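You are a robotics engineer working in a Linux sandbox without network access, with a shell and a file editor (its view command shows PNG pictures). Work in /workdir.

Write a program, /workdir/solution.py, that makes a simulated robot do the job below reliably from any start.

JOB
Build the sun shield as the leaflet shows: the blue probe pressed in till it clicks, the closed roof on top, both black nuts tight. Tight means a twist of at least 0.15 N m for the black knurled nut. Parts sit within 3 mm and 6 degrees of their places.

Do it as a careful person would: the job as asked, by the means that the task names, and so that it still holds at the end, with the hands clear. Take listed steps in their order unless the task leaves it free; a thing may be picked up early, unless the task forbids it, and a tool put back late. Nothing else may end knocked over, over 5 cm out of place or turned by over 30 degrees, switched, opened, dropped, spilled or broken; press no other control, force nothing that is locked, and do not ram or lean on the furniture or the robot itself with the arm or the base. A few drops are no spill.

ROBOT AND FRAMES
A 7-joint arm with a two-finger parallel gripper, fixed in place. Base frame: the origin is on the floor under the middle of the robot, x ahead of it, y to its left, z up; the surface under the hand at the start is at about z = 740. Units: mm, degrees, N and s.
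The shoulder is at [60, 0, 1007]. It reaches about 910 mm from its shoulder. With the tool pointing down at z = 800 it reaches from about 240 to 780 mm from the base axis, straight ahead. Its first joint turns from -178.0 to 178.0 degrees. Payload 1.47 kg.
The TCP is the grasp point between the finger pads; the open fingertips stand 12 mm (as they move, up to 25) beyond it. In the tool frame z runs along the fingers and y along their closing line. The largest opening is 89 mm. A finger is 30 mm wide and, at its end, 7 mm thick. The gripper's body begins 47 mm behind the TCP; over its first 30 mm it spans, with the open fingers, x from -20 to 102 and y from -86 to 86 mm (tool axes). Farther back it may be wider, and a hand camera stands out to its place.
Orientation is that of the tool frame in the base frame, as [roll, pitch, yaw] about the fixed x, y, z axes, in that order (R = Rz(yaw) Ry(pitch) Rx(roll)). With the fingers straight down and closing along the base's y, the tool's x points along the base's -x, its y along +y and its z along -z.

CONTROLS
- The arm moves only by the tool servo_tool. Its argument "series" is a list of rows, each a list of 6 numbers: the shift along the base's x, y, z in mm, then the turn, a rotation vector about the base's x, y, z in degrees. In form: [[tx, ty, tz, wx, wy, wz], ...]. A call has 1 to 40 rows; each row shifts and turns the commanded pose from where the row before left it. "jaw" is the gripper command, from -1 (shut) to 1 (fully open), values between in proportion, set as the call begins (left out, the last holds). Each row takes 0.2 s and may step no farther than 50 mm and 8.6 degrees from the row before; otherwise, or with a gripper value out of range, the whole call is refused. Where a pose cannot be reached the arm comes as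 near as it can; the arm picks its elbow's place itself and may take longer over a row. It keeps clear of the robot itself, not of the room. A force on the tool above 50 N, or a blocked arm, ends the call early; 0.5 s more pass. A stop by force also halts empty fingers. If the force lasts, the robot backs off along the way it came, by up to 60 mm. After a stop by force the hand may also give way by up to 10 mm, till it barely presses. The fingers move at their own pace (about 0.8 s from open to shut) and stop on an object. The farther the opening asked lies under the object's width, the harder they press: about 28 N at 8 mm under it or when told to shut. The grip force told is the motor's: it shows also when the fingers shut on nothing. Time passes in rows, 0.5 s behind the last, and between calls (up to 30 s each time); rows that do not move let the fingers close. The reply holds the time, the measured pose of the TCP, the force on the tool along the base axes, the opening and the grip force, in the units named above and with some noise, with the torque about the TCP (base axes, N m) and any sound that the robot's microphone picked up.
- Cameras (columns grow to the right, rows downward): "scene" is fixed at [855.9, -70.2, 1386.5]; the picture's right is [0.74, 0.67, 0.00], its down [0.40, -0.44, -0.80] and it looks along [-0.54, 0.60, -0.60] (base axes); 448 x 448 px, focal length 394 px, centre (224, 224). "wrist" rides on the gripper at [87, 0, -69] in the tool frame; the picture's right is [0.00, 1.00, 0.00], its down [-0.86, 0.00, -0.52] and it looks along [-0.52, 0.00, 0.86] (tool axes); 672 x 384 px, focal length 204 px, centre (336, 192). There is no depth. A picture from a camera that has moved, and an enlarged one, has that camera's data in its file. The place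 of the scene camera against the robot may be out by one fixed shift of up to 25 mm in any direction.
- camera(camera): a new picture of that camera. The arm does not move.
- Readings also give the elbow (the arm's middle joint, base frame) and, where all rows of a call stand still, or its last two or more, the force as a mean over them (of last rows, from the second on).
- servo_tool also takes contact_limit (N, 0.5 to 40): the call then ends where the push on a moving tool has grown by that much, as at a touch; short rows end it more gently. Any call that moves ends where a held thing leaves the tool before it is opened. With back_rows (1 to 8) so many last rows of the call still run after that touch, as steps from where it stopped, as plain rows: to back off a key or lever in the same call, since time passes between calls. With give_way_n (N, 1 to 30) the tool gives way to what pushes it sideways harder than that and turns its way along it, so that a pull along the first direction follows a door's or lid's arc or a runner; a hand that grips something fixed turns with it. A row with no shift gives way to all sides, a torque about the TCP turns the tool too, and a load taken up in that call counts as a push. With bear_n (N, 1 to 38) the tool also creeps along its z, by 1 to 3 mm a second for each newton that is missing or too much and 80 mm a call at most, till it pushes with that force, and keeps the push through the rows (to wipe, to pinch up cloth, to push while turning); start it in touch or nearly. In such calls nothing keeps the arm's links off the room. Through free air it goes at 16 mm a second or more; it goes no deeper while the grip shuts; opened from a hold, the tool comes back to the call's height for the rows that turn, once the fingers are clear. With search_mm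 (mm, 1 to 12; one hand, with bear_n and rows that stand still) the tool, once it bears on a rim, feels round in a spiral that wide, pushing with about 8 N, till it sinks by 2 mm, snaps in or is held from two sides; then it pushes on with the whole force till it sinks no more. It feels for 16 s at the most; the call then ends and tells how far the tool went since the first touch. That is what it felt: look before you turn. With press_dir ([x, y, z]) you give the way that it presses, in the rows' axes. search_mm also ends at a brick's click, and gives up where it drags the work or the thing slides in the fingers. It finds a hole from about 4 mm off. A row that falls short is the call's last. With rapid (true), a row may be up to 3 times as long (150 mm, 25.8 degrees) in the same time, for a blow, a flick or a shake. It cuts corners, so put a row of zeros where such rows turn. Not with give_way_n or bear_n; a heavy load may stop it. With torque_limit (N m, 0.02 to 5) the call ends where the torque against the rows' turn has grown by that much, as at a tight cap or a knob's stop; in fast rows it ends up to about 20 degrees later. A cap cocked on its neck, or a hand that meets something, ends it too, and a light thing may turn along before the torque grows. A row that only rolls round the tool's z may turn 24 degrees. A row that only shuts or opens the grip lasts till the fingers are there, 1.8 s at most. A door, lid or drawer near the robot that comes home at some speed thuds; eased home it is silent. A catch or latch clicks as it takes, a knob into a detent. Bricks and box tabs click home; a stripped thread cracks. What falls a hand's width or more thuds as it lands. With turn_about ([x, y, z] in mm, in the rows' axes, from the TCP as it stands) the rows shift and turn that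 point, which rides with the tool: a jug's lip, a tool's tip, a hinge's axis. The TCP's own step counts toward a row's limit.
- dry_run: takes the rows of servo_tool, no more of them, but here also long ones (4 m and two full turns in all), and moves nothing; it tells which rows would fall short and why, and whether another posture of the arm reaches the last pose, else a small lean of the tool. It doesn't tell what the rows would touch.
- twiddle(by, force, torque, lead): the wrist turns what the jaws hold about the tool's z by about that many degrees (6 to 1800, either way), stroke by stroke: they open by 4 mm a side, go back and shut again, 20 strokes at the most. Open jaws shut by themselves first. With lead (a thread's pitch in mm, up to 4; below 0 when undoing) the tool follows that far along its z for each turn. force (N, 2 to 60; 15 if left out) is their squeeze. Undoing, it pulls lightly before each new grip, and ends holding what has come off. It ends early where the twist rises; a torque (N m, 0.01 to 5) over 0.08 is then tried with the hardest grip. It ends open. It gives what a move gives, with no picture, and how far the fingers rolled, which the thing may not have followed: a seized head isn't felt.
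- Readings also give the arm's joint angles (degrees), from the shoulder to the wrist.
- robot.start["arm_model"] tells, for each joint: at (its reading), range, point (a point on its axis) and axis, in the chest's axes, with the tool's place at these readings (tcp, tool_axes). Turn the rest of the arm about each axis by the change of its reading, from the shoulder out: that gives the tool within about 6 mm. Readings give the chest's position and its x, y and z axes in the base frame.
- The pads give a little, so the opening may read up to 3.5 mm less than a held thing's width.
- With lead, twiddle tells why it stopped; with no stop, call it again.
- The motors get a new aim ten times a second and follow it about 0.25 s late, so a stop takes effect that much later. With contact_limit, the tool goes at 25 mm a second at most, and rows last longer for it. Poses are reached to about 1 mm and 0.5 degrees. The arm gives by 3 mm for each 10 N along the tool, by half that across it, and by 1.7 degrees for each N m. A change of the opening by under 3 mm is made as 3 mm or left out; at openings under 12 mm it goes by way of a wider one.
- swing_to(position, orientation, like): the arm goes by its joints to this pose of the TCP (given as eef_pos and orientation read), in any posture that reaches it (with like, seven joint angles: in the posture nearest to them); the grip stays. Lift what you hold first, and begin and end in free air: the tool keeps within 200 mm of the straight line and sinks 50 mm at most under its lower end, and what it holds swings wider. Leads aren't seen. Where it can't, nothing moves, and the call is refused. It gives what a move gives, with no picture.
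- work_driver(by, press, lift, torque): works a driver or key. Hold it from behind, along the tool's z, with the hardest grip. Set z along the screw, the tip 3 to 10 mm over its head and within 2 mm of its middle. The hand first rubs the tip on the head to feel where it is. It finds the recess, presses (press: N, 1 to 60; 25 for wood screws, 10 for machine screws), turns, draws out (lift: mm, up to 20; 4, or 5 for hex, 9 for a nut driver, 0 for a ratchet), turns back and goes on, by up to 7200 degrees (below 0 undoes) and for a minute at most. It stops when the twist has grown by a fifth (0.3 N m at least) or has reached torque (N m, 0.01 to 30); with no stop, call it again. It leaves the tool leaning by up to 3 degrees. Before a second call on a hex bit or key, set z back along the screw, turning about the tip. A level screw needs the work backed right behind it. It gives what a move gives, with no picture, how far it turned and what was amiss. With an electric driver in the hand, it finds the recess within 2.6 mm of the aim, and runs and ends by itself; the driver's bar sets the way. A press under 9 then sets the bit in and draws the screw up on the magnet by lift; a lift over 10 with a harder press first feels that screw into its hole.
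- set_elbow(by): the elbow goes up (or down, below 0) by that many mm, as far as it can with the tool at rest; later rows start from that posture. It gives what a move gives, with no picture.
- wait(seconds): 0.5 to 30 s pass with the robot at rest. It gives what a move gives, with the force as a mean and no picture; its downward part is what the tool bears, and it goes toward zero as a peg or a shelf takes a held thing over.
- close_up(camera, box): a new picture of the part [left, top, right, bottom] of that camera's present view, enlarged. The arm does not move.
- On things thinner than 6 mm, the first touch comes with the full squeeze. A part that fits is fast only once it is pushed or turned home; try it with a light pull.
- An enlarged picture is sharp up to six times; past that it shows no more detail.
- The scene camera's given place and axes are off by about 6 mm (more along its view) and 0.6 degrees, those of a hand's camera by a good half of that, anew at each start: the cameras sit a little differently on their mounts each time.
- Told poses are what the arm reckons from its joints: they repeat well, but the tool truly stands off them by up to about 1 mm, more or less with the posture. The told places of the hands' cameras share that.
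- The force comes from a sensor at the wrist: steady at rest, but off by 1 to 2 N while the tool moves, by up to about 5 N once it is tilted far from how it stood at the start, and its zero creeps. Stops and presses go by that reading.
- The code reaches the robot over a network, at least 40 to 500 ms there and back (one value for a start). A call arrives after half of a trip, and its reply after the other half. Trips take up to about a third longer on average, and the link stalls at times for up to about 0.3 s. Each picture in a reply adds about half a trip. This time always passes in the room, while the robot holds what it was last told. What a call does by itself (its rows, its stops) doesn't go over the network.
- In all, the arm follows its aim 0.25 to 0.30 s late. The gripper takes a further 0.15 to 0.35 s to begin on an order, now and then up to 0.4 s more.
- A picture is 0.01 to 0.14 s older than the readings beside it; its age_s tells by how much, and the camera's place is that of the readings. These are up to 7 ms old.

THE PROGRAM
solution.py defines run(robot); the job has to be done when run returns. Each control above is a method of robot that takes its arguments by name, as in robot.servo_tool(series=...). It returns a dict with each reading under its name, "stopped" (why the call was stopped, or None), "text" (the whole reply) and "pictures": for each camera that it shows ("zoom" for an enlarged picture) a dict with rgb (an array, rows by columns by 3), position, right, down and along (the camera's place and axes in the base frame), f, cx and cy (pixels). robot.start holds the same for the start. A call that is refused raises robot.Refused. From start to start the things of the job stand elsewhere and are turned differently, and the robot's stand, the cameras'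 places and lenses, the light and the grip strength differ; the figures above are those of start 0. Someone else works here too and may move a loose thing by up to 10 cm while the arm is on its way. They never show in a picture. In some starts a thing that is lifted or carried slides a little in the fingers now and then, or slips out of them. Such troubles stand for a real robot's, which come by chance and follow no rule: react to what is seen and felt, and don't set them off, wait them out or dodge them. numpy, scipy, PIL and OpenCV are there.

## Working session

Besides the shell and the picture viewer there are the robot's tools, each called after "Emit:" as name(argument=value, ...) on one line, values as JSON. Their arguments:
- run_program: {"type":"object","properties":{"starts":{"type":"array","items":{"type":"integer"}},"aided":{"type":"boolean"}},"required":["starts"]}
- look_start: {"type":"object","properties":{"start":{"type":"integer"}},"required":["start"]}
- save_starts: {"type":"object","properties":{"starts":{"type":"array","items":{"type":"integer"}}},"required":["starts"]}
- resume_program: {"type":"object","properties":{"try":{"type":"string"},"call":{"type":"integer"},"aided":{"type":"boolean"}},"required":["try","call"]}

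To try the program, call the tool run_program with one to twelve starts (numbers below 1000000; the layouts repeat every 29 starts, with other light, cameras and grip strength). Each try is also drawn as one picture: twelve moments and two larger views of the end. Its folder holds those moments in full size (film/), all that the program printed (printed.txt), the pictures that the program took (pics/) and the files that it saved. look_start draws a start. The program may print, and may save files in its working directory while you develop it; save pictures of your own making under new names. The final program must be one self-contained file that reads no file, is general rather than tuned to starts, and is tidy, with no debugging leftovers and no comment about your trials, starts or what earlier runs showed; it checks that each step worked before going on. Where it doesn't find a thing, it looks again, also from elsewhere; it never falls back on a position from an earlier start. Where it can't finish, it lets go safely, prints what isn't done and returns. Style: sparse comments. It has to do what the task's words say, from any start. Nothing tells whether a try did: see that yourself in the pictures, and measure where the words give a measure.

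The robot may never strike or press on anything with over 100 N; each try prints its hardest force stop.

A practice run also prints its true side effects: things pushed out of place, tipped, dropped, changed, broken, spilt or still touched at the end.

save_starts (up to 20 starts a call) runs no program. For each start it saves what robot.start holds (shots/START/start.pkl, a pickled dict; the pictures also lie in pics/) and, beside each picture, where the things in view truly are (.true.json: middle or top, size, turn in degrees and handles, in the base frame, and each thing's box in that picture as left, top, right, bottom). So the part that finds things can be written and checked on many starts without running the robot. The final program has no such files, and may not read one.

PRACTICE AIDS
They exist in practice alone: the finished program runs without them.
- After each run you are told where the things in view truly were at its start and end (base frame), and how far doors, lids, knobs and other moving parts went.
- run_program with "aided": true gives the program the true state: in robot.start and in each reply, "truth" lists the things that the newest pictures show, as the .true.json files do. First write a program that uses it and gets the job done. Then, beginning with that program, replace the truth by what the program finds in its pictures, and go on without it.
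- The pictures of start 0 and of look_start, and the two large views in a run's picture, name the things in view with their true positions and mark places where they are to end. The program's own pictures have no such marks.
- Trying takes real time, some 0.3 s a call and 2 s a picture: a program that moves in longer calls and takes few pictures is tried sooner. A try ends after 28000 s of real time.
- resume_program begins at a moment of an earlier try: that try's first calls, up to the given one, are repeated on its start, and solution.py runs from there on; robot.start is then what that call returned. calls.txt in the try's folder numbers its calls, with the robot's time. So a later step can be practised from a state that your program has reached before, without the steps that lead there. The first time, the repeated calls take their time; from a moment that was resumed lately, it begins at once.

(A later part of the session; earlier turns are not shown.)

```bash
cd /workdir && ls && wc -l src/*.py && cat mk.sh && cat src/10_head.py src/20_view.py
```

```text
arm.py
dev.py
devlib.py
e1.py
e2.py
e3.py
ed.py
exp.py
exp_enter.py
exp_press.py
exp_swing.py
exp_tq.py
g.py
ident.py
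kin.py
lib0.py
lib1.py
mk.sh
mont.py
o.py
ov.py
part_hist.py
pics
runs
shots
show.py
solution.py
src
src_020
src_021
stand_hist.py
start0
t_cmp.py
t_h.py
t_held.py
t_heldstat.py
t_ident.py
t_ik.py
t_meas.py
t_nuts.py
t_reach.py
t_reg.py
t_rel.py
t_spot.py
t_sw.py
vis.py
x.pkl
  106 src/10_head.py
  172 src/20_view.py
  172 src/30_fit.py
  201 src/40_arm.py
   58 src/45_grip.py
  207 src/50_bench.py
  139 src/60_hand.py
  276 src/70_job.py
 1331 total
cat src/[1-8]*.py dev.py ${1:-exp.py} > solution.py; python3 -c "compile(open('solution.py').read(),'s','exec')"
"""Builds the sun shield: probe, three louvre rings, roof and two nuts."""
from collections import namedtuple
from contextlib import suppress
from functools import cached_property, partial
from itertools import islice

import cv2
import numpy as np
from scipy.ndimage import gaussian_filter1d, map_coordinates
from scipy.optimize import least_squares
from scipy.spatial.transform import Rotation

X, Y, Z = np.eye(3)

# Part dimensions in mm; heights are above the bench.
BASE_R, BASE_H = 58.0, 14.0
PLATE_H, SOCKET_H, ROD_H = 46.0, 57.0, 130.0
ROD_X = 30.0
SHELL_H = 18.0
NUT_R, NUT_H = 12.6, 14.0
PROBE_R, PLUG_END, CAP_END = 7.5, 20.0, 27.0
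PROBE_HOME = SOCKET_H + 10.5
ROOF_TOP = PLATE_H + 4 * SHELL_H
PITCH, PUSH = 0.7, 30.0
BITE, TIGHT, BEAR = 0.13, 0.28, 8.0

SAFE_H, HOVER, SPARE = 205.0, 45.0, 9.0
TILTS = (0, 12, -12, 22, 32)
ATTEMPTS = 8
# Shifts along and across the line of the rods, and turns, to try when a part does not go in.
SEARCH = [(0, 0, 0), (0, 0, 0), (0, 1.1, 0), (0, -1.1, 0), (1.1, 0, 0), (-1.1, 0, 0), (0, 0, 1.2), (0, 0, -1.2),
          (1.4, 1.4, 0), (-1.4, -1.4, 0), (1.4, -1.4, 0), (-1.4, 1.4, 0)]
# How far a held part may have slid down in the fingers, and tipped.
SLIDES = [(0, 0), (4, -2), (8, -5), (12, -8), (16, -12), (4, 4), (8, 6), (0, -8), (0, 8)]


class Retry(Exception):
    """This attempt at a step failed, and the step may be tried again."""


class GiveUp(Exception):
    """The job cannot be finished."""


def unit(v):
    return v / np.linalg.norm(v, axis=-1, keepdims=True)


def wrap(a):
    return (a + 180) % 360 - 180


def bearing(v):
    return np.degrees(np.arctan2(v[1], v[0]))


def heading(a):
    return np.array([np.cos(np.radians(a)), np.sin(np.radians(a)), 0.0])


def rot(w):
    return Rotation.from_rotvec(w, degrees=True).as_matrix()


def rotvec(R):
    return Rotation.from_matrix(R).as_rotvec(degrees=True)


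def attitude(head, tilt=0.0):
    """Fingers down, camera towards `head`; a positive tilt swings the fingers that way too."""
    return Rotation.from_euler('ZYX', [head, -tilt, 180], degrees=True).as_matrix()


def tip_reach(opening):
    """How far the fingertips stand beyond the TCP; they swing on 55 mm links."""
    return np.sqrt(55.0 ** 2 - (opening / 2 - 9.0) ** 2) - 30.05


class Pose:
    def __init__(self, p, R=np.eye(3)):
        self.p, self.R = np.array(p, float), R

    def __call__(self, points):
        return np.asarray(points, float) @ self.R.T + self.p

    def __matmul__(self, other):
        return Pose(self(other.p), self.R @ other.R)

    def inv(self):
        return Pose(-self.p @ self.R, self.R.T)

    def shifted(self, d):
        return Pose(self.p + d, self.R)

    def nudged(self, x):
        return self @ Pose(x[:3], rot(x[3:]))

    @property
    def yaw(self):
        return bearing(self.R[:, 0])


def flat(p, yaw):
    return Pose(p, rot(yaw * Z))


class View:
    """A picture, its camera's pose, and colour maps that tell the parts from the wood."""

    def __init__(self, picture, cam):
        self.cam, self.f = cam, picture['f']
        self.centre = np.array([picture['cx'], picture['cy']]) - 0.5
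        self.rgb = picture['rgb'].astype(np.float32)
        r, g, b = np.moveaxis(self.rgb, 2, 0)
        self.channels = {'light': b, 'dark': -r, 'blue': b - r, 'grey': 2 * (b - g)}

    def pixels(self, points, cam=None):
        cam = cam or self.cam
        d = (points - cam.p) @ cam.R
        return self.centre + self.f * d[..., :2] / np.maximum(d[..., 2:], 1.0)

    def inside(self, q, margin=3):
        h, w = self.rgb.shape[:2]
        return (q[..., 0] > margin) & (q[..., 0] < w - 1 - margin) & (q[..., 1] > margin) & (q[..., 1] < h - 1 - margin)

    def sample(self, image, points):
        q = self.pixels(points).astype(np.float32)
        return cv2.remap(image, q[..., 0], q[..., 1], cv2.INTER_LINEAR)

    @cached_property
    def classes(self):
        """Maps stacked in the order of WOOD, WHITE, DARK, BLUE (soft masks), REDNESS and SHADE."""
        r, g, b = np.moveaxis(cv2.GaussianBlur(self.rgb, (0, 0), 0.7) + 6, 2, 0)
        yellow, red = np.log(g / b), np.log(r / g)
        bench = (yellow > 0.12) & (red < 0.17) & (g > 70)
        tone, level = (np.median(yellow[bench]), np.median(g[bench])) if bench.mean() > 0.01 else (0.22, 160)

        def ramp(v, lo, hi):
            return np.clip((v - lo) / (hi - lo), 0, 1)

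        wood = ramp(yellow, tone - 0.17, tone - 0.09)
        blue = ramp(np.log(b / r), 0.45, 0.7) * ramp(-yellow, 0.2, 0.35)
        white = (1 - wood) * ramp(b / min(level, 215), 0.7, 0.95) * (1 - blue)
        dark = (1 - wood) * ramp(g / level, 0.85, 0.65) * ramp(red, 0.35, 0.2) * (1 - blue)
        return np.dstack([wood, white, dark, blue, red, np.log(g / level)]).astype(np.float32)


WOOD, WHITE, DARK, BLUE, REDNESS, SHADE = range(6)


class TopMap:
    """A view's colour classes, projected on the level plane through `centre`."""

    def __init__(self, view, centre, radius, cell=1.5):
        self.centre, self.cell = np.array(centre, float), cell
        axis = np.arange(-radius, radius + cell / 2, cell)
        self.points = np.dstack([*np.meshgrid(axis, axis), np.zeros((len(axis),) * 2)]) + self.centre
        self.seen = view.inside(view.pixels(self.points), 0)
        self.maps = view.sample(view.classes, self.points) * self.seen[..., None]

    def mean(self, layer, region, size, yaw=0):
        """Mean of a class over region(x, y), for the region laid at every cell."""
        axis = np.arange(-int(size / self.cell), int(size / self.cell) + 1) * self.cell
        x, y = np.meshgrid(axis, axis)
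        c, s, _ = heading(yaw)
        kernel = region(c * x + s * y, c * y - s * x).astype(np.float32)
        return cv2.filter2D(self.maps[..., layer], -1, kernel / kernel.sum(), borderType=cv2.BORDER_CONSTANT)

    def band(self, layer, inner, outer):
        return self.mean(layer, lambda x, y: (np.hypot(x, y) >= inner) & (np.hypot(x, y) <= outer), outer)

    def peaks(self, score, floor, apart):
        score = score.copy()
        while score.max() > floor:
            cell = np.unravel_index(score.argmax(), score.shape)
            yield cell, self.points[cell], score[cell]
            score[np.linalg.norm(self.points - self.points[cell], axis=2) < apart] = -1


def box_distance(x, y, a, b, r):
    """Signed distance from a rectangle of half sides a, b with corners of radius r."""
    u, v = np.abs(x) - a + r, np.abs(y) - b + r
    return np.hypot(np.maximum(u, 0), np.maximum(v, 0)) + np.minimum(np.maximum(u, v), 0) - r


Part = namedtuple('Part', 'kind pose score')


def spot_stands(view, centre, radius):
    top = TopMap(view, centre + BASE_H * Z, radius, 3.0)
    score = np.minimum(top.band(DARK, 35, 55) + 0.25, top.band(WOOD, 63, 74) + 0.1) - top.band(WOOD, 0, 52)
    for _, p, s in top.peaks(score, 0.75, 100):
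        plate = TopMap(view, p + (PLATE_H - BASE_H) * Z, 60)
        middle = (len(plate.points) // 2,) * 2
        fits = {yaw: plate.mean(DARK, lambda x, y: abs(box_distance(x, y, 43, 25, 12) - 6) < 4, 55, yaw)[middle]
                - plate.mean(DARK, lambda x, y: abs(box_distance(x, y, 43, 25, 12) + 6) < 4, 55, yaw)[middle]
                for yaw in range(-90, 90, 5)}
        yield Part('stand', flat(p - BASE_H * Z, max(fits, key=fits.get)), s)


def spot_shells(view, centre, radius):
    top = TopMap(view, centre + 10 * Z, radius, 2.0)

    def body(x, y):
        return (box_distance(x, y, 46, 28, 14) < -2) & (np.hypot(x, y) > 19)

    def border(x, y):
        return abs(box_distance(x, y, 46, 28, 14) - 6) < 3

    yaws = np.arange(-90, 90, 5)
    scores = np.array([top.mean(WHITE, body, 56, a) - top.mean(WHITE, border, 64, a) for a in yaws])
    closed = top.band(WHITE, 0, 9)
    for cell, p, s in top.peaks(scores.max(0), 0.72, 50):
        yaw = yaws[scores[(slice(None), *cell)].argmax()]
        yield Part('roof' if closed[cell] > 0.6 else 'ring', flat(p - 10 * Z, yaw), s)


def spot_nuts(view, centre, radius):
    top = TopMap(view, centre + 9 * Z, radius, 1.0)
    score = top.band(DARK, 3, 11) - top.band(DARK, 16, 21) - 2 * top.band(BLUE, 0, 21)
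    score[top.band(WOOD, 16, 24) < 0.35] = 0
    for _, p, s in top.peaks(score, 0.64, 20):
        yield Part('nut', flat(p - 9 * Z, 0), s)


def spot_probes(view, centre, radius):
    """The probe's frame lies in the middle of its blue body, with z towards the grey cap."""
    top = TopMap(view, centre + PROBE_R * Z, radius, 1.0)
    score = top.band(BLUE, 0, 8) - 2 * top.band(BLUE, 17, 26)
    score[top.band(WOOD, 14, 30) < 0.3] = 0
    for _, p, s in top.peaks(score, 0.45, 30):
        near = TopMap(view, p, 36, 1.0)
        middle = (len(near.points) // 2,) * 2
        fits = {yaw: 1.5 * near.mean(BLUE, lambda x, y: (abs(x) < 10) & (abs(y) < 7), 14, yaw)[middle]
                - near.mean(WOOD, lambda x, y: (abs(x - 18) < 6) & (abs(y) < 5), 26, yaw)[middle]
                + near.mean(WOOD, lambda x, y: (abs(x + 17) < 5) & (abs(y) < 7), 26, yaw)[middle] / 2
                for yaw in range(-180, 180, 6)}
        yield Part('probe', Pose(p, rot(max(fits, key=fits.get) * Z) @ rot(90 * Y)), s)


class Ground(TopMap):
    """What is bare bench round a place, and what stands on it."""

    def __init__(self, view, centre, radius):
        super().__init__(view, centre + 13 * Z, radius, 2.0)
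        wood, redness = self.maps[..., WOOD] > 0.5, self.band(REDNESS, 0, 2)
        tone = np.percentile(redness[wood], 15) if wood.any() else 0
        sure = (wood & (redness < tone + 0.07) & (self.band(SHADE, 0, 4) > -0.3)).astype(np.uint8)
        sure = cv2.morphologyEx(sure, cv2.MORPH_OPEN, np.ones((7, 7)))
        top = np.zeros_like(sure)
        patches = [c for c in cv2.findContours(sure, cv2.RETR_EXTERNAL, cv2.CHAIN_APPROX_SIMPLE)[0]
                   if cv2.contourArea(c) > 0.02 * sure.size]
        if patches:
            cv2.fillConvexPoly(top, cv2.convexHull(np.vstack(patches)), 1)
        bare = top & (wood & (redness < tone + 0.13) & ~self.wooden_blocks())
        self.clutter = cv2.erode(top, np.ones((5, 5))) & (1 - bare)
        self.room = self.cell * cv2.distanceTransform(np.pad(bare, 1), cv2.DIST_L2, 5)[1:-1, 1:-1]
        self.inland = self.cell * cv2.distanceTransform(1 - bare, cv2.DIST_L2, 5)

    def wooden_blocks(self):
        """The probe holder has the bench's colour, and gives itself away by its dark hole."""
        blocks = np.zeros(self.seen.shape, bool)
        score = (self.band(SHADE, 8, 15) - self.band(SHADE, 0, 3)) * (self.band(WOOD, 0, 17) > 0.9)
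        for cell, p, _ in self.peaks(score, 0.3, 30):
            contrast = {yaw: (self.mean(SHADE, lambda x, y: abs(box_distance(x, y, 20, 20, 0) + 2.5) < 2, 36, yaw)
                              - self.mean(SHADE, lambda x, y: abs(box_distance(x, y, 20, 20, 0) - 2.5) < 2, 36, yaw))[cell]
                        for yaw in range(0, 90, 6)}
            local = flat(p, max(contrast, key=contrast.get)).inv()(self.points)
            blocks |= box_distance(local[..., 0], local[..., 1], 21, 21, 0) < 0
        return blocks

    def at(self, image, points):
        """A map's values under some points."""
        cells = np.rint((points[:, :2] - self.points[0, 0, :2]) / self.cell).astype(int)
        column, row = np.clip(cells, 0, len(image) - 1).T
        return image[row, column]
```

```bash
cd /workdir && cat src/30_fit.py src/40_arm.py
```

```text
# A shape maps the camera's place, in the part's frame, to the edges that show from there.
# Across an edge, its channel falls in the direction of the normal.
Edge = namedtuple('Edge', 'points tangents normals channel')


def circle(radius, z, count=40, x=0.0):
    a = (np.arange(count) + 0.5) * 2 * np.pi / count
    normals = np.c_[np.cos(a), np.sin(a), 0 * a]
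    return radius * normals + [x, 0, z], np.cross(Z, normals), normals


def line(start, end, normal, count):
    start, end = np.array(start, float), np.array(end, float)
    return np.linspace(start, end, count), np.tile(unit(end - start), (count, 1)), np.tile(normal, (count, 1))


def sides(a, b, corner, z):
    """The straight parts of a rounded rectangle."""
    lines = [line([corner - a, s * b, z], [a - corner, s * b, z], s * Y, 24) for s in (1, -1)]
    lines += [line([s * a, corner - b, z], [s * a, b - corner, z], s * X, 14) for s in (1, -1)]
    return [np.vstack(column) for column in zip(*lines)]


def rim(curve, upper, lower, eye, channel):
    """Where a curve is outline; the faces that meet in it slope up by `upper` and `lower` degrees."""
    points, tangents, out = curve
    a, b = (out * np.cos(np.radians(s)) + Z * np.sin(np.radians(s)) for s in (upper, lower))
    keep = (np.sum((eye - points) * a, 1) > 0) != (np.sum((eye - points) * b, 1) > 0)
    return Edge(points[keep], tangents[keep], (a + b)[keep], channel)


def flanks(radius, low, high, eye, channel, count=14):
    spread = np.degrees(np.arccos(min(1.0, radius / max(np.hypot(eye[0], eye[1]), 1e-6))))
    normals = [heading(bearing(eye) + s * spread) for s in (1, -1)]
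    return [Edge(*line(radius * n + low * Z, radius * n + high * Z, n, count), channel) for n in normals]


def bore(radius, z, x=0.0):
    points, tangents, out = circle(radius, z, 28, x)
    return Edge(points, tangents, -out, 'light')


def base_shape(eye):
    return [rim(circle(BASE_R - 0.15, BASE_H, 120), 50, 0, eye, 'dark')]


def covered_base_shape(top):
    """The base's rim, but for what a stack of height `top` hides."""
    def shape(eye):
        edge, = base_shape(eye)
        x, y, _ = (edge.points + (eye - edge.points) * (top - 9 - BASE_H) / (eye[2] - BASE_H)).T
        keep = box_distance(x, y, 46, 28, 14) > 1.5
        return [Edge(edge.points[keep], edge.tangents[keep], edge.normals[keep], edge.channel)]

    return shape


def plate_shape(eye):
    return base_shape(eye) + [rim(sides(43.1, 25.1, 15, PLATE_H), 90, 0, eye, 'light')]


def stand_shape(eye):
    return plate_shape(eye) + [rim(circle(8.95, SOCKET_H), 90, 0, eye, 'dark'),
                               rim(circle(8.95, PLATE_H), 0, -90, eye, 'dark')]


def finger_shape(opening):
    tip, half = tip_reach(opening), opening / 2
    edges = [line([14, s * (half + 2.5), tip - 0.9], [14, s * (half + 5), tip - 0.9], Z, 12) for s in (1, -1)]
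    edges += [line([15, s * (half + 7.3), tip - 8], [15, s * (half + 7.3), tip - 4], s * Y, 12) for s in (1, -1)]
    return lambda eye: [Edge(*e, 'dark') for e in edges]


def roof_shape(eye):
    return [rim(sides(46.05, 28, 16, 9), 50, 0, eye, 'light'), rim(sides(41.4, 23.4, 13, 14), 90, 50, eye, 'light'),
            rim(sides(46.05, 28, 16, 0), 0, -90, eye, 'grey'), bore(2.43, SHELL_H, ROD_X), bore(2.43, SHELL_H, -ROD_X)]


def ring_shape(eye):
    return roof_shape(eye) + [bore(15.7, 14)]


def nut_shape(eye):
    return [rim(circle(NUT_R, NUT_H, 60), 90, 0, eye, 'dark'), rim(circle(NUT_R, 4.2, 60), 0, -90, eye, 'dark'),
            bore(2.27, NUT_H), *flanks(NUT_R, 6, 12, eye, 'dark', 6)]


def probe_shape(eye):
    edges = flanks(PROBE_R - 0.05, -9, 9, eye, 'blue') + flanks(6.05, 14, 22, eye, 'grey', 10)
    edges += [rim(circle(PROBE_R, -10), 0, -90, eye, 'blue'), rim(circle(3.8, CAP_END), 90, 30, eye, 'grey'),
              rim(circle(6.05, 23.6), 30, 0, eye, 'grey')]
    return edges


def held_probe_shape(eye):
    """Between the dark pads, only the cap and the two ends of the blue body show."""
    points, tangents, out = circle(6.05, 11)
    near = out @ eye > 0.3 * np.hypot(eye[0], eye[1])
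    return [*flanks(6.05, 14, 22, eye, 'light', 10), rim(circle(3.8, CAP_END), 90, 30, eye, 'light'),
            rim(circle(6.05, 23.6), 30, 0, eye, 'light'), rim(circle(PROBE_R, -10), 0, -90, eye, 'blue'),
            Edge(points[near], tangents[near], 0 * out[near] + Z, 'blue')]


def trace_edge(view, cam, pose, edge, reach):
    """Finds an edge within `reach` mm; gives model points, found pixels and normals in mm per pixel."""
    points = pose(edge.points)
    at = view.pixels(points, cam)
    along = view.pixels(pose(edge.points + 0.01 * edge.tangents), cam) - at + 1e-9
    along = unit(along)
    across = np.c_[along[:, 1], -along[:, 0]]
    across *= np.sign(np.sum((view.pixels(pose(edge.points + 0.01 * edge.normals), cam) - at) * across, 1))[:, None]
    scale = view.f / np.maximum((points - cam.p) @ cam.R[:, 2], 20)
    span = max(3, int(reach * np.median(scale)))
    steps = np.arange(-span - 2, span + 2.1, 0.5)
    profile = 0
    for offset in (-1.5, 0, 1.5):
        q = (at + offset * along)[:, None] + steps[:, None] * across[:, None]
        profile = profile + map_coordinates(view.channels[edge.channel], [q[..., 1], q[..., 0]],
                                            order=1, mode='nearest') / 3
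    fall = -2 * gaussian_filter1d(profile, 2.0, axis=1, order=1, mode='nearest')
    i = np.argmax((fall * np.exp(-0.5 * (steps / span) ** 2))[:, 4:-4], 1) + 4
    row = np.arange(len(at))
    for _ in range(2):
        i = np.clip(i + (fall[row, i + 1] > fall[row, i]) - (fall[row, i - 1] > fall[row, i]), 2, len(steps) - 3)
    before, peak, after = fall[row, i - 1], fall[row, i], fall[row, i + 1]
    found = at + (steps[i] + 0.25 * (before - after) / np.minimum(before - 2 * peak + after, -1e-6))[:, None] * across
    good = (peak > 2) & (peak >= before) & (peak >= after) & view.inside(found)
    return edge.points[good], found[good], (across / scale[:, None])[good]


def adjust(scene, slack, reaches):
    """Fits the unknowns x of scene(x), a list of (view, camera, pose, shape), to the pictures' edges.

    `slack` is how far each unknown may be expected to stray. Gives x and the share of edges that match.
    """
    slack = np.array(slack, float)
    x = np.zeros(len(slack))
    for reach in reaches:
        traces, total = [], 0
        for view, cam, pose, shape in scene(x):
            edges = [e for e in shape(pose.inv()(cam.p)) if len(e.points)]
            total += sum(len(e.points) for e in edges)
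            traces.append([np.vstack(c) for c in zip(*(trace_edge(view, cam, pose, e, reach) for e in edges))])

        def misses(x):
            return np.concatenate([np.sum((view.pixels(pose(points), cam) - found) * across, 1)
                                   for (view, cam, pose, _), (points, found, across) in zip(scene(x), traces)])

        soft = max(reach / 5, 0.15)

        def cost(x):
            miss = misses(x)
            return np.r_[np.sign(miss) * soft * np.sqrt(np.log1p((miss / soft) ** 2)), 0.5 * x / slack]

        x = least_squares(cost, x, x_scale=slack, max_nfev=15).x
    return x, np.sum(np.abs(misses(x)) < 0.45) / total


def fit(view, shape, pose, slack, reaches=(5, 2.5, 1.2, 0.7)):
    x, match = adjust(lambda x: [(view, view.cam, pose.nudged(x), shape)], slack, reaches)
    return pose.nudged(x), match


def fit_lying(view, shape, pose):
    """Fits a part that lies on the bench: it can only shift and turn in that plane."""
    def moved(x):
        return Pose(pose.p + [x[0], x[1], 0], rot(x[2] * Z) @ pose.R)

    x, match = adjust(lambda x: [(view, view.cam, moved(x), shape)], [5, 5, 6], (6, 3, 1.5, 0.7))
    return moved(x), match


class Arm:
    """Checked moves, with a model of the joints to choose postures."""

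    def __init__(self, robot):
        self.robot = robot
        model = robot.start['arm_model']
        chest = np.array(robot.start['chest position'])
        self.zero = np.array(model['at'])
        self.low, self.high = (np.array(model['range']) + [6, -6]).T
        self.low[2:4], self.high[2] = (-40, 36), 40  # keeps the elbow up, and from locking straight
        self.points, self.axes = np.array(model['point']) + chest, unit(np.array(model['axis']))
        self.home = Pose(np.array(model['tcp']) + chest, Rotation.from_matrix(np.array(model['tool_axes']).T).as_matrix())
        self.clicks = 0
        self.read(robot.start)
        self.aim, self.idle = self.tool, self.force

    def read(self, reply):
        self.reply = reply
        self.tool = Pose(reply['eef_pos'], Rotation.from_euler('xyz', reply['orientation'], degrees=True).as_matrix())
        self.force = np.array(reply.get('mean force', reply['ft_force']))
        self.width = reply['grip_width']
        self.clicks += any(line.startswith('heard') and ('snap' in line or 'click' in line)
                            for line in reply['text'].splitlines())
        if 'left the tool' in reply['text']:
            self.aim = self.tool
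            raise Retry('it slipped out of the fingers')
        return reply

    def laden(self):
        return self.width > 5 and self.reply['finger_force'] > 8

    def forward(self, angles):
        chain, joints = Pose(np.zeros(3)), []
        for R, point in zip(rot(self.axes * (angles - self.zero)[:, None]), self.points):
            joints.append(chain(point))
            chain = chain @ Pose(point - R @ point, R)
        return chain @ self.home, np.array(joints)

    def side(self, p):
        return bearing(p - self.points[0])

    def posture(self, goal):
        """Joint angles for a pose with the elbow up, or None if it is out of reach."""
        side = self.side(goal(-200 * Z))
        lean = np.degrees(np.arcsin(goal.R[:, 2] @ heading(side)))
        roll = wrap(side - bearing(goal.R[:, 1]) - 90)
        seed = [side, 20, 0, 100, 0, np.clip(60 - 2 * lean, -70, 110), np.clip(roll, -155, 155)]

        def error(angles):
            tool = self.forward(angles)[0]
            return np.r_[tool.p - goal.p, 3 * rotvec(tool.R @ goal.R.T), 0.02 * angles[2]]

        best = least_squares(error, seed, bounds=(self.low, self.high), max_nfev=50)
        return best.x if np.linalg.norm(best.fun[:6]) < 0.5 else None

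    def swing(self, goal):
        """The quick way to a pose, by the joints; it also puts the arm back into a good posture."""
        orientation = Rotation.from_matrix(goal.R).as_euler('xyz', degrees=True)
        try:
            self.read(self.robot.swing_to(position=goal.p.tolist(), orientation=orientation.tolist(),
                                          like=self.posture(goal).tolist()))
        except self.robot.Refused:
            return False
        return self.arrived(goal)

    def glide(self, goal):
        """The gentle way to a pose, in a straight line; the wrist rolls the way that its range allows."""
        start, angles = self.aim, self.posture(goal)
        first, last = (Rotation.from_matrix(R).as_euler('ZYX', degrees=True) for R in (start.R, goal.R))
        turn = wrap(last - first)
        roll = self.reply['joint angles'][6] - turn[0] + wrap(self.side(goal.p) - self.side(start.p))
        turn[0] += 360 * np.round((roll - (0 if angles is None else angles[6])) / 360)
        legs = int(np.abs(turn).max() / 100 + np.linalg.norm(goal.p - start.p) / 400) + 1
        return all(self.go(Pose(start.p + t * (goal.p - start.p),
                                Rotation.from_euler('ZYX', first + t * turn, degrees=True).as_matrix()), 12)
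                   for t in np.arange(1, legs + 1) / legs)

    def arrived(self, goal):
        stopped = self.reply['stopped']
        self.aim = self.tool if stopped else goal
        return (not stopped and np.linalg.norm(self.tool.p - goal.p) < 6
                and np.linalg.norm(rotvec(self.tool.R @ goal.R.T)) < 3)

    def rows(self, goal, step):
        shift, turn = goal.p - self.aim.p, rotvec(goal.R @ self.aim.R.T)
        count = int(np.clip(np.ceil(max(np.linalg.norm(shift) / step, np.linalg.norm(turn) / 7)), 1, 40))
        return [(np.r_[shift, turn] / count).tolist()] * count

    def go(self, goal, step=30):
        self.read(self.robot.servo_tool(series=self.rows(goal, step)))
        return self.arrived(goal)

    def move(self, goal, step=30):
        if not self.go(goal, step):
            raise Retry('a move fell short')

    def feel(self, goal, limit, step=5):
        """Moves until something is touched; tells whether the goal was reached freely."""
        start, way = self.aim.p, unit(goal.p - self.aim.p + 1e-9)
        self.read(self.robot.servo_tool(series=self.rows(goal, step), contact_limit=limit))
        if self.arrived(goal):
            return True
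        if 'as much as was asked' in self.reply['text']:
            self.aim = Pose(start + way * ((self.tool.p - start) @ way), goal.R)
        return False

    def settle(self, goal):
        """Moves in free air and takes out what the joints' sticking leaves over."""
        self.move(goal, 10)
        for _ in range(3):
            miss = goal.p - self.tool.p
            if np.linalg.norm(miss[:2]) < 0.5 and abs(miss[2]) < 1:
                break
            self.aim = goal.shifted(-0.6 * miss)
            self.move(goal)

    def lower(self, height, limit):
        """Goes down to `height` or on to something firm, and yields to what pushes from the side."""
        for _ in range(6):
            before = self.tool.p[2]
            if self.feel(Pose(np.r_[self.aim.p[:2], height], self.aim.R), limit, 3):
                return
            self.hold_still()
            side = np.r_[(self.force - self.idle)[:2], 0]
            if np.linalg.norm(side) > 1.2:
                self.move(self.aim.shifted(0.2 * side))
            elif before - self.tool.p[2] < 1:
                return

    def press(self, force, depth):
        """Pushes down by `depth`, or to `force` or a click. A load bends the arm sideways, so it is steered straight."""
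        start, unloaded, tip = self.tool, self.aim, [0, 0, tip_reach(self.width)]
        drift, clicks = np.zeros(3), self.clicks
        for _ in range(24):
            load = self.force - self.idle
            if self.clicks > clicks or load[2] > force or start.p[2] - self.tool.p[2] > depth:
                break
            off = start(tip) - self.tool(tip)
            back = (off - np.clip(off, -0.5, 0.5) + 0.2 * load) * [1, 1, 0]
            drift = (drift + 0.3 * back) * (load[2] > 1.5)
            turn = 0.7 * rotvec(start.R @ self.tool.R.T)
            row = np.r_[0.7 * back + drift - 2 * Z, turn]
            self.read(self.robot.servo_tool(series=[row.tolist()] + [[0.0] * 6] * 3))
            self.aim = Pose(self.aim.p + row[:3], rot(turn) @ self.aim.R)
            if self.reply['stopped']:
                self.aim = self.tool
                return
        if self.force[2] - self.idle[2] > 1.5:
            self.go(Pose(np.r_[unloaded.p[:2], self.tool.p[2]], unloaded.R), 8)

    def tare(self):
        self.hold_still()
        self.idle = self.force

    def hold_still(self, rows=3, **options):
        return self.read(self.robot.servo_tool(series=[[0.0] * 6] * rows, **options))

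    def jaws(self, opening):
        self.hold_still(1, jaw=float(np.clip(opening / 44.5 - 1, -1, 1)))


class Eye:
    """The hand camera, with its true place on the tool."""

    def __init__(self, robot, arm):
        self.robot, self.arm = robot, arm
        picture = robot.start['pictures']['wrist']
        self.told_mount = arm.tool.inv() @ self.told(picture)
        self.mount = self.told_mount
        self.f, self.size = picture['f'], np.array(picture['rgb'].shape[1::-1])

    @staticmethod
    def told(picture):
        axes = np.c_[picture['right'], picture['down'], picture['along']]
        return Pose(picture['position'], Rotation.from_matrix(axes).as_matrix())

    def view(self, picture):
        tool = self.told(picture) @ self.told_mount.inv()
        view = View(picture, tool @ self.mount)
        view.tool = tool
        return view

    def wide(self):
        return self.view(self.robot.camera(camera='wrist')['pictures']['wrist'])

    def close(self, centre, radius):
        """An enlarged picture of the ball round `centre`."""
        d = (self.arm.tool @ self.mount).inv()(centre)
        depth = max(d[2], 30)
        half = self.f * radius * np.hypot(depth, d[1]) / depth ** 2
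        box = self.size * np.clip(2 * half / self.size[1], 1 / 6, 1)
        corner = np.clip(self.size / 2 + self.f * d[:2] / depth - box / 2, 0, self.size - box)
        reply = self.robot.close_up(camera='wrist', box=np.r_[corner, corner + box].tolist())
        return self.view(reply['pictures']['zoom'])

    def facing(self, target, R, distance, slant):
        """The tool pose that sees `target` on a ray `slant` degrees off the tool's z."""
        ray = np.array([-np.sin(np.radians(slant)), 0, np.cos(np.radians(slant))])
        return Pose(target - R @ (self.mount.p + distance * ray), R)
```

```bash
cd /workdir && cat src/45_grip.py src/50_bench.py
```

```text
# How to spot and fit each kind of part, its radius, and the half sizes of its footprint in its own frame.
Kind = namedtuple('Kind', 'spot shape radius footprint')
KINDS = {'ring': Kind(spot_shells, ring_shape, 54, [46, 28, np.inf]),
         'roof': Kind(spot_shells, roof_shape, 54, [46, 28, np.inf]),
         'nut': Kind(spot_nuts, nut_shape, 18, [NUT_R, NUT_R, np.inf]),
         'probe': Kind(spot_probes, probe_shape, 30, [np.inf, PROBE_R, CAP_END])}

# A grip that is not `ready` only serves to carry the part to a better place on the bench.
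Grip = namedtuple('Grip', 'tool width ready cost')


def hand_points(opening):
    """Points that fill the fingers, linkage, body and camera, in the tool frame."""
    tip, half = tip_reach(opening), opening / 2
    boxes = [((-15, 15), (half, half + 7), (tip - 41, tip)),
             ((-9, 9), (half + 7, half + 14), (tip - 41, tip - 9)),
             ((-15, 15), (half, half + 19), (tip - 60, tip - 41)),
             ((-15, 15), (0, 56 + 0.35 * opening), (-70, -40)),
             ((-21, 29), (0, 52), (-80, -47)),
             ((-58, 40), (0, 52), (-140, -80)),
             ((40, 108), (0, 22), (-125, -66))]
    grids = [np.meshgrid(*(np.linspace(a, b, int((b - a) / 8) + 2) for a, b in box)) for box in boxes]
    points = np.vstack([np.reshape(grid, (3, -1)).T for grid in grids])
    return np.vstack([points, points * [1, -1, 1]])


def pinch(point, floor, head, tilt, width, inset):
    """The tool pose that closes round `point`, the pads' lowest corner `inset` beside it and at height `floor`."""
    R, lean = attitude(head, tilt), np.sign(tilt)
    corner = np.r_[(point - lean * inset * heading(head))[:2], floor]
    return Pose(corner - R @ [-15 * lean, 0, tip_reach(width)], R)


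def grips(kind, pose, bench):
    if kind == 'nut':
        for head in range(0, 360, 15):
            for tilt in TILTS:
                yield Grip(pinch(pose.p, bench + (2 if tilt else 4), head, tilt, 24, 5), 24, True, abs(tilt))
    elif kind == 'probe':
        cap = bearing(pose.R[:, 2])
        yield Grip(pinch(pose.p, bench + 1.5, cap, -28, 15, 13), 15, True, 0)
        for tilt in TILTS:
            for head in (cap, cap + 180):
                yield Grip(pinch(pose.p, bench + 1.5, head, tilt, 15, 5), 15, False, 20 + abs(tilt))
                yield Grip(pinch(pose(3.5 * Z), bench + 1.5, head + 90, tilt, 47, 4), 47, False, 35 + abs(tilt))
    else:
        for head in (pose.yaw, pose.yaw + 180):
            # Off centre, so that the gripper's body fits between the rods.
            yield Grip(pinch(pose.p - 4.5 * heading(head), bench + 2, head, 0, 56, 0), 56, True, 0)
            for tilt in TILTS:
                for shift in (0, -18, 18):
                    tool = pinch(pose.p + shift * heading(head), bench + 1.5, head, tilt, 56, 4)
                    yield Grip(tool, 56, False, 20 + abs(tilt) + abs(shift) / 2)
                for turn in (0, 45, 90, 135):
                    for x in (ROD_X, -ROD_X):
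                        yield Grip(pinch(pose(x * X), bench + 14.7, head + turn, tilt, 12, 2.5), 12, False, 60 + abs(tilt))


class Bench:
    """Moves over the bench and finds things on it."""

    def __init__(self, robot):
        self.robot = robot
        self.arm = Arm(robot)
        self.eye = Eye(robot, self.arm)
        self.level = 740.0
        self.stand = None
        self.stacked = 0
        self.ground = None

    def note(self, *a):
        print(self.arm.reply['t'], *a, file=self.robot.out, flush=True)

    def point(self, p, height=0.0):
        return np.array([p[0], p[1], self.level + height])

    def above(self, pose):
        """The pose lifted to the safe height, and drawn in as far as the arm's reach demands."""
        height = max(pose.p[2] - self.level, SAFE_H + 55 * (pose.R[2, 2] > -0.6))
        for pull in (0, 12, 24, 40):
            lifted = Pose(self.point(pose.p - pull * heading(self.arm.side(pose.p)), height), pose.R)
            if self.arm.posture(lifted) is not None:
                return lifted
        return None

    def rise(self):
        arm = self.arm
        for _ in range(3):
            top = self.above(arm.aim) or Pose(self.point(arm.aim.p, SAFE_H), arm.aim.R)
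            if arm.tool.p[2] > top.p[2] - 8:
                return
            if np.linalg.norm((top.p - arm.aim.p)[:2]) > 1:
                arm.go(arm.aim.shifted(25 * Z))
            arm.go(top, 25)
        if arm.tool.p[2] < self.level + SAFE_H - 30:
            raise Retry('the hand cannot rise')

    def travel(self, goal):
        """Goes to a pose by way of the safe height, gently if a part is held, and comes down with care."""
        arm = self.arm
        self.rise()
        top = self.above(goal)
        if top is None:
            raise Retry('a place is out of reach')
        first, second = (arm.glide, arm.swing) if arm.laden() else (arm.swing, arm.glide)
        if not (first(top) or second(top)):
            raise Retry('the arm was stopped on its way')
        if np.linalg.norm(top.p - goal.p) > 1 and not arm.feel(goal, 6):
            raise Retry('the hand met something on its way down')

    def clearance(self, points):
        """The least distance of some points from the stand and what has been built on it."""
        x, y, z = self.stand.inv()(points).T
        rod = np.hypot(np.abs(x) - ROD_X, y) - (NUT_R if self.stacked == 4 else 2)
        solids = [(np.hypot(x, y) - BASE_R, BASE_H + 2), (rod, ROD_H + 2 * (self.stacked == 4)),
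                  (box_distance(x, y, 46, 28, 14), PLATE_H + self.stacked * SHELL_H),
                  (np.hypot(x, y) - 9, SOCKET_H + PLUG_END + CAP_END - 10)]
        return min(np.maximum(distance, z - top).min() for distance, top in solids)

    def workable(self, tool, hand):
        """Whether the hand can come down to a pose, clear of the stand and with its wrist bent."""
        if self.clearance(tool(hand)) < 6:
            return False
        hover = tool.shifted(HOVER * Z)
        postures = [self.arm.posture(tool), self.arm.posture(hover)]
        if any(angles is None or abs(angles[5]) < 15 for angles in postures):
            return False
        top = self.above(hover)
        return top is not None and self.clearance(Pose((top.p + hover.p) / 2, tool.R)(hand)) > 6

    def look_down(self, p, distance):
        """Puts the camera over a place, or as near to that as the arm reaches."""
        for tilt in (16, 26, 36, 46):
            goal = self.eye.facing(self.point(p), attitude(self.arm.side(p), tilt), distance, 16)
            goal.p[2] = max(goal.p[2], self.level + SAFE_H)
            if self.arm.posture(goal) is not None:
                return self.travel(goal)
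        raise Retry('a viewpoint is out of reach')

    def find_stand(self):
        side = self.arm.side(self.arm.tool.p)
        for offset in (0, -35, 35, -70, 70, 0):
            self.travel(Pose(self.point(450 * heading(side + offset), 360), attitude(side + offset, 15)))
            view = self.eye.wide()
            for guess in spot_stands(view, self.point(view.cam.p), 600):
                try:
                    if np.linalg.norm(guess.pose.p[:2]) < 800:
                        return self.calibrate(guess.pose.p)
                except Retry as trouble:
                    print(f'Looking for the stand: {trouble}.')
        raise GiveUp('the stand was not found')

    def calibrate(self, place):
        """Finds the stand and the camera's true mounting together, from views all round."""
        arm, eye = self.arm, self.eye
        side = arm.side(place)
        self.travel(eye.facing(place, attitude(side), 300, 5))
        stand = next(spot_stands(eye.close(place, 130), place, 90), None)
        if stand is None:
            raise Retry('it is not where it seemed to be')
        stand = stand.pose
        out, left = heading(side), heading(side + 90)
        over = stand(SAFE_H * Z) - 40 * out
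        views, fingers = [], []
        arm.jaws(20)
        for shift, turn, tilt in ((0, 0, 0), (-90 * left, 0, 0), (-40 * left, -90, 0), (70 * out, -125, 0),
                                  (70 * out, 125, 0), (40 * left, 90, 0), (90 * left, 0, 0), (-50 * out, 0, 20)):
            self.travel(Pose(over + shift, attitude(side + turn, tilt)))
            views.append(eye.close(stand(30 * Z), 62))
            if abs(turn) >= 90:
                view = eye.close(arm.tool([12, 0, 20]), 14)
                behind = view.sample(view.classes, view.tool([[[14, y, 32] for y in range(-24, 25, 4)]]))
                if behind[..., DARK].mean() < 0.1:
                    fingers.append((view, finger_shape(arm.width)))

        def scene(x):
            mount, pose = eye.told_mount.nudged(x[:6]), stand.nudged(np.r_[x[6:9], 0, 0, x[9]])
            return ([(v, v.tool @ mount, pose, stand_shape) for v in views]
                    + [(v, v.tool @ mount, v.tool, shape) for v, shape in fingers])

        x, match = adjust(scene, [3, 3, 5, 0.2, 0.2, 0.2, 20, 20, 20, 10], (10, 7, 4, 2, 1.2, 0.8))
        self.note('calibrate', x, match, len(fingers))
        if match < 0.55:
            raise Retry('the views of it do not agree')
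        eye.mount = eye.told_mount.nudged(x[:6])
        self.stand = stand.nudged(np.r_[x[6:9], 0, 0, x[9]])
        self.level = self.stand.p[2]
        self.note('stand', self.stand.p, self.stand.yaw)

    def shell_seat(self, index):
        return self.stand.shifted((PLATE_H + index * SHELL_H) * Z)

    def outline(self):
        return covered_base_shape(PLATE_H + self.stacked * SHELL_H) if self.stacked else plate_shape

    def check_stand(self):
        stand, match = fit_lying(self.eye.close(self.stand(30 * Z), 62), self.outline(), self.stand)
        self.note('check', self.stand.inv()(stand.p), match)
        if match < 0.2 or np.linalg.norm(stand.p - self.stand.p) > 3:
            raise Retry('the stand has moved')

    def view_stand(self, head):
        self.travel(self.eye.facing(self.stand.p, attitude(head, 4), 300, 4))
        return self.eye.close(self.stand(60 * Z), 62)

    def recover_stand(self):
        self.look_down(self.stand.p, 420)
        view = self.eye.wide()
        guesses = list(spot_shells(view, self.shell_seat(self.stacked - 1).p, 160)) if self.stacked else []
        for guess in guesses + list(spot_stands(view, self.stand.p, 160)):
            yaw = self.stand.yaw + (guess.pose.yaw - self.stand.yaw + 90) % 180 - 90
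            stand = flat(self.point(guess.pose.p), yaw)
            stand, match = fit_lying(self.eye.close(stand(30 * Z), 70), self.outline(), stand)
            self.note('recover', stand.p, stand.yaw, match)
            if match > 0.3:
                self.stand = flat(stand.p, yaw if self.stacked else stand.yaw)
                return
        raise Retry('the stand is out of sight')

    def track_stand(self, head):
        """The stand is loose, so it is measured again before each part goes on."""
        for _ in range(2):
            view = self.view_stand(head)
            stand, match = fit_lying(view, self.outline(), self.stand)
            if match > 0.4 or (match > 0.2 and np.linalg.norm(stand.p - self.stand.p) < 1.5):
                break
            self.recover_stand()
        else:
            raise Retry('the stand cannot be made out')
        self.note('track', self.stand.inv()(stand.p), wrap(stand.yaw - self.stand.yaw), match)
        self.stand = flat(stand.p, self.stand.yaw if self.stacked else stand.yaw)
        if self.stacked:
            shell, match = fit_lying(view, roof_shape, self.shell_seat(self.stacked - 1))
            turn = wrap(shell.yaw - self.stand.yaw)
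            self.note('   top', self.stand.inv()(shell.p), turn, match)
            if match > 0.4:
                self.stand = flat(stand.p, shell.yaw - np.clip(turn, -0.6, 0.6))
        return view

    def search(self, kind):
        """Yields loose parts of a kind, each with a map of its neighbourhood, from one viewpoint after another."""
        out, left = heading(self.arm.side(self.stand.p)), heading(self.arm.side(self.stand.p) + 90)
        for shift in (0 * out, 130 * out, 220 * left, -140 * left, -110 * out, 400 * left - 100 * out):
            self.look_down(self.stand.p + shift, 420)
            view = self.eye.wide()
            self.ground = Ground(view, self.stand.p + shift, 420)
            parts = [p for p in KINDS[kind].spot(view, self.stand.p + shift, 420) if p.kind == kind]
            parts = [(np.linalg.norm((p.pose.p - self.stand.p)[:2]), p) for p in parts]
            for distance, part in sorted(parts, key=lambda entry: entry[0] + 2000 * max(0.85 - entry[1].score, 0)):
                on_bench = self.ground.at(self.ground.inland, part.pose.p[None])[0] < KINDS[kind].radius + 10
                if on_bench and distance > 50 and np.linalg.norm((part.pose.p - self.arm.points[0])[:2]) < 880:
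                    self.look_down(part.pose.p, 295)
                    part = self.locate(part, 0.55)
                    if part:
                        yield part, Ground(self.eye.wide(), self.point(part.pose.p), 150)

    def locate(self, part, floor):
        kind = KINDS[part.kind]
        pose, match = fit_lying(self.eye.close(part.pose(5 * Z), kind.radius + 8), kind.shape, part.pose)
        self.note('locate', part.kind, pose.p, pose.p - part.pose.p, match)
        if part.kind == 'nut':
            pose = Pose(pose.p, part.pose.R)
        return Part(part.kind, pose, match) if match > floor else None
```

```bash
cd /workdir && cat src/60_hand.py
```

```text
class Hand:
    """Picks parts up, keeps track of how they sit in the fingers, and puts them down."""

    def __init__(self, bench):
        self.bench, self.arm, self.eye = bench, bench.arm, bench.eye
        self.note = bench.note
        self.part = self.grip = self.held = None
        self.failed = []

    def holding(self):
        return self.held is not None and self.arm.laden() and abs(self.arm.width - self.grip.width) < 4

    def fetch(self, kind):
        for _ in range(3):
            part, ground = next(self.bench.search(kind), (None, None))
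            if part is None:
                raise GiveUp(f'no loose {kind} was found')
            self.pick(part, self.choose_grip(part, ground))
            if self.grip.ready:
                return
            self.put_down()
        raise Retry(f'the {kind} could not be taken the right way')

    def choose_grip(self, part, ground):
        bench, options = self.bench, []
        for grip in grips(part.kind, part.pose, bench.level):
            hand = hand_points(grip.width + SPARE)
            points = grip.tool(hand)
            low = points[points[:, 2] < bench.level + 16]
            low = low[np.any(np.abs(part.pose.inv()(low)) > np.add(KINDS[part.kind].footprint, 5), axis=1)]
            crowding = min(ground.at(ground.clutter, low).sum(), 8)
            overhang = min(ground.at(ground.inland, grip.tool([[108, 0, -66]]))[0], 60)
            awkward = abs(wrap(grip.tool.yaw - self.arm.side(part.pose.p)))
            tried = sum(np.linalg.norm(grip.tool.p - t.p) < 8 and np.linalg.norm(rotvec(grip.tool.R @ t.R.T)) < 20
                        for t in self.failed)
            options.append((grip.cost + 12 * crowding + overhang / 10 + awkward / 45 + 25 * tried, grip, hand))
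        for cost, grip, hand in sorted(options, key=lambda option: option[0]):
            if bench.workable(grip.tool, hand):
                self.note('grip', part.kind, grip.width, grip.ready, grip.cost, round(cost, 1), grip.tool.yaw)
                return grip
        raise Retry(f'the {part.kind} lies out of reach')

    def pick(self, part, grip):
        arm, bench = self.arm, self.bench
        arm.jaws(grip.width + SPARE)
        self.failed.append(grip.tool)
        held = grip.tool.inv() @ part.pose
        bench.travel(grip.tool.shifted(HOVER * Z))
        for height in (20, 0, None):
            seen = bench.locate(part, 0.35)
            if seen is None or np.linalg.norm(seen.pose.p - part.pose.p) > 4:
                self.failed.pop()
                raise Retry(f'the {part.kind} has moved')
            if seen.score > 0.75:
                part, grip = seen, grip._replace(tool=seen.pose @ held.inv())
            if height is not None and not arm.feel(grip.tool.shifted(height * Z), 5, 4) and arm.tool.p[2] > grip.tool.p[2] + 1.5:
                raise Retry('the fingers met something')
        self.part, self.grip, self.held = part, grip, arm.tool.inv() @ part.pose
        arm.jaws(0)
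        if not self.holding():
            self.release()
            raise Retry(f'the fingers missed the {part.kind}')
        arm.move(arm.aim.shifted(25 * Z), 8)
        if not self.holding():
            raise Retry(f'the {part.kind} stayed on the bench')
        self.failed.pop()

    def measure(self):
        """Sees how the part sits in the fingers now."""
        name = self.part.kind
        if not self.holding():
            raise Retry(f'the {name} slipped out')
        view = self.eye.close((self.arm.tool @ self.held)(5 * Z), KINDS[name].radius + 6)
        shape = held_probe_shape if name == 'probe' else KINDS[name].shape
        slack = [5, 0.5, 4, 0.5, 8, 0.3 if name in ('nut', 'probe') else 1]

        def moved(x):
            return Pose(self.held.p + x[:3], rot(x[3:]) @ self.held.R)

        def fitted(drop, tip, reaches):
            seed = np.array([0, 0, drop, 0, tip, 0])
            x, match = adjust(lambda x: [(view, view.cam, view.tool @ moved(seed + x), shape)], slack, reaches)
            return match * (np.abs(seed + x)[0] < 12), seed + x

        match, x = fitted(0, 0, (3, 1.5, 0.7))
        other = max((fitted(*slide, (5, 2.5, 1.2, 0.7)) for slide in SLIDES), key=lambda result: result[0])
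        self.note('held', self.held.p, x, match, other[1], other[0])
        if other[0] > match + 0.05:
            match, x = other
        if match < (0.4 if name == 'nut' else 0.55):
            raise Retry(f'the {name} sits badly in the fingers')
        if name == 'probe':
            # Seen nearly end on, its distance is too vague to trust a small change.
            ray = unit(self.held.p - self.eye.mount.p)
            x[:3] -= np.clip(x[:3] @ ray, -1.5, 1.5) * ray
        self.held = moved(x)
        self.bench.robot.log[-1]['fit'] = (name, (view.tool @ self.held).p, (view.tool @ self.held).R)
        return view

    def release(self):
        if self.held is not None or self.arm.laden():
            self.held = None
            self.arm.jaws(max(self.arm.width, self.grip.width if self.grip else 0) + SPARE)

    def free_places(self):
        """Yields tool poses that put the held part on bare bench, where it can be taken for assembly."""
        bench, ground, part = self.bench, self.bench.ground, self.part
        hand = hand_points(self.grip.width + SPARE)
        radius = np.linalg.norm((ground.points - self.arm.points[0])[..., :2], axis=2)
        nearness = 2 - np.linalg.norm(ground.points - part.pose.p, axis=2) / 1000
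        free = (ground.room > KINDS[part.kind].radius + 22) & (radius > 380) & (radius < 670)
        for _, place, _ in ground.peaks(nearness * free, 0, 30):
            for turn in (0, 45, -45, 90, -90, 135, -135, 180):
                carry = flat(place * [1, 1, 0], turn) @ Pose(part.pose.p * [-1, -1, 0])
                ready = (g for g in grips(part.kind, carry @ part.pose, bench.level) if g.ready)
                if (bench.workable(carry @ self.grip.tool, hand)
                        and any(bench.workable(g.tool, hand_points(g.width + SPARE)) for g in ready)):
                    yield carry @ self.grip.tool
                    break

    def put_down(self):
        for tool in [*islice(self.free_places(), 4), self.grip.tool]:
            self.bench.travel(tool.shifted(HOVER * Z))
            self.arm.feel(tool.shifted(-2 * Z), 4, 3)
            self.note('put down', tool.p, self.arm.tool.p - tool.p)
            if self.arm.tool.p[2] < tool.p[2] + 14:
                self.release()
                return self.bench.rise()
        raise GiveUp(f'there is no room to put the {self.part.kind} down')

    def set_down_here(self):
        if self.holding():
            self.arm.feel(Pose(np.r_[self.arm.aim.p[:2], self.grip.tool.p[2]], self.arm.aim.R), 4)
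        self.release()

    def empty(self):
        if self.holding():
            self.put_down()
        self.release()
```

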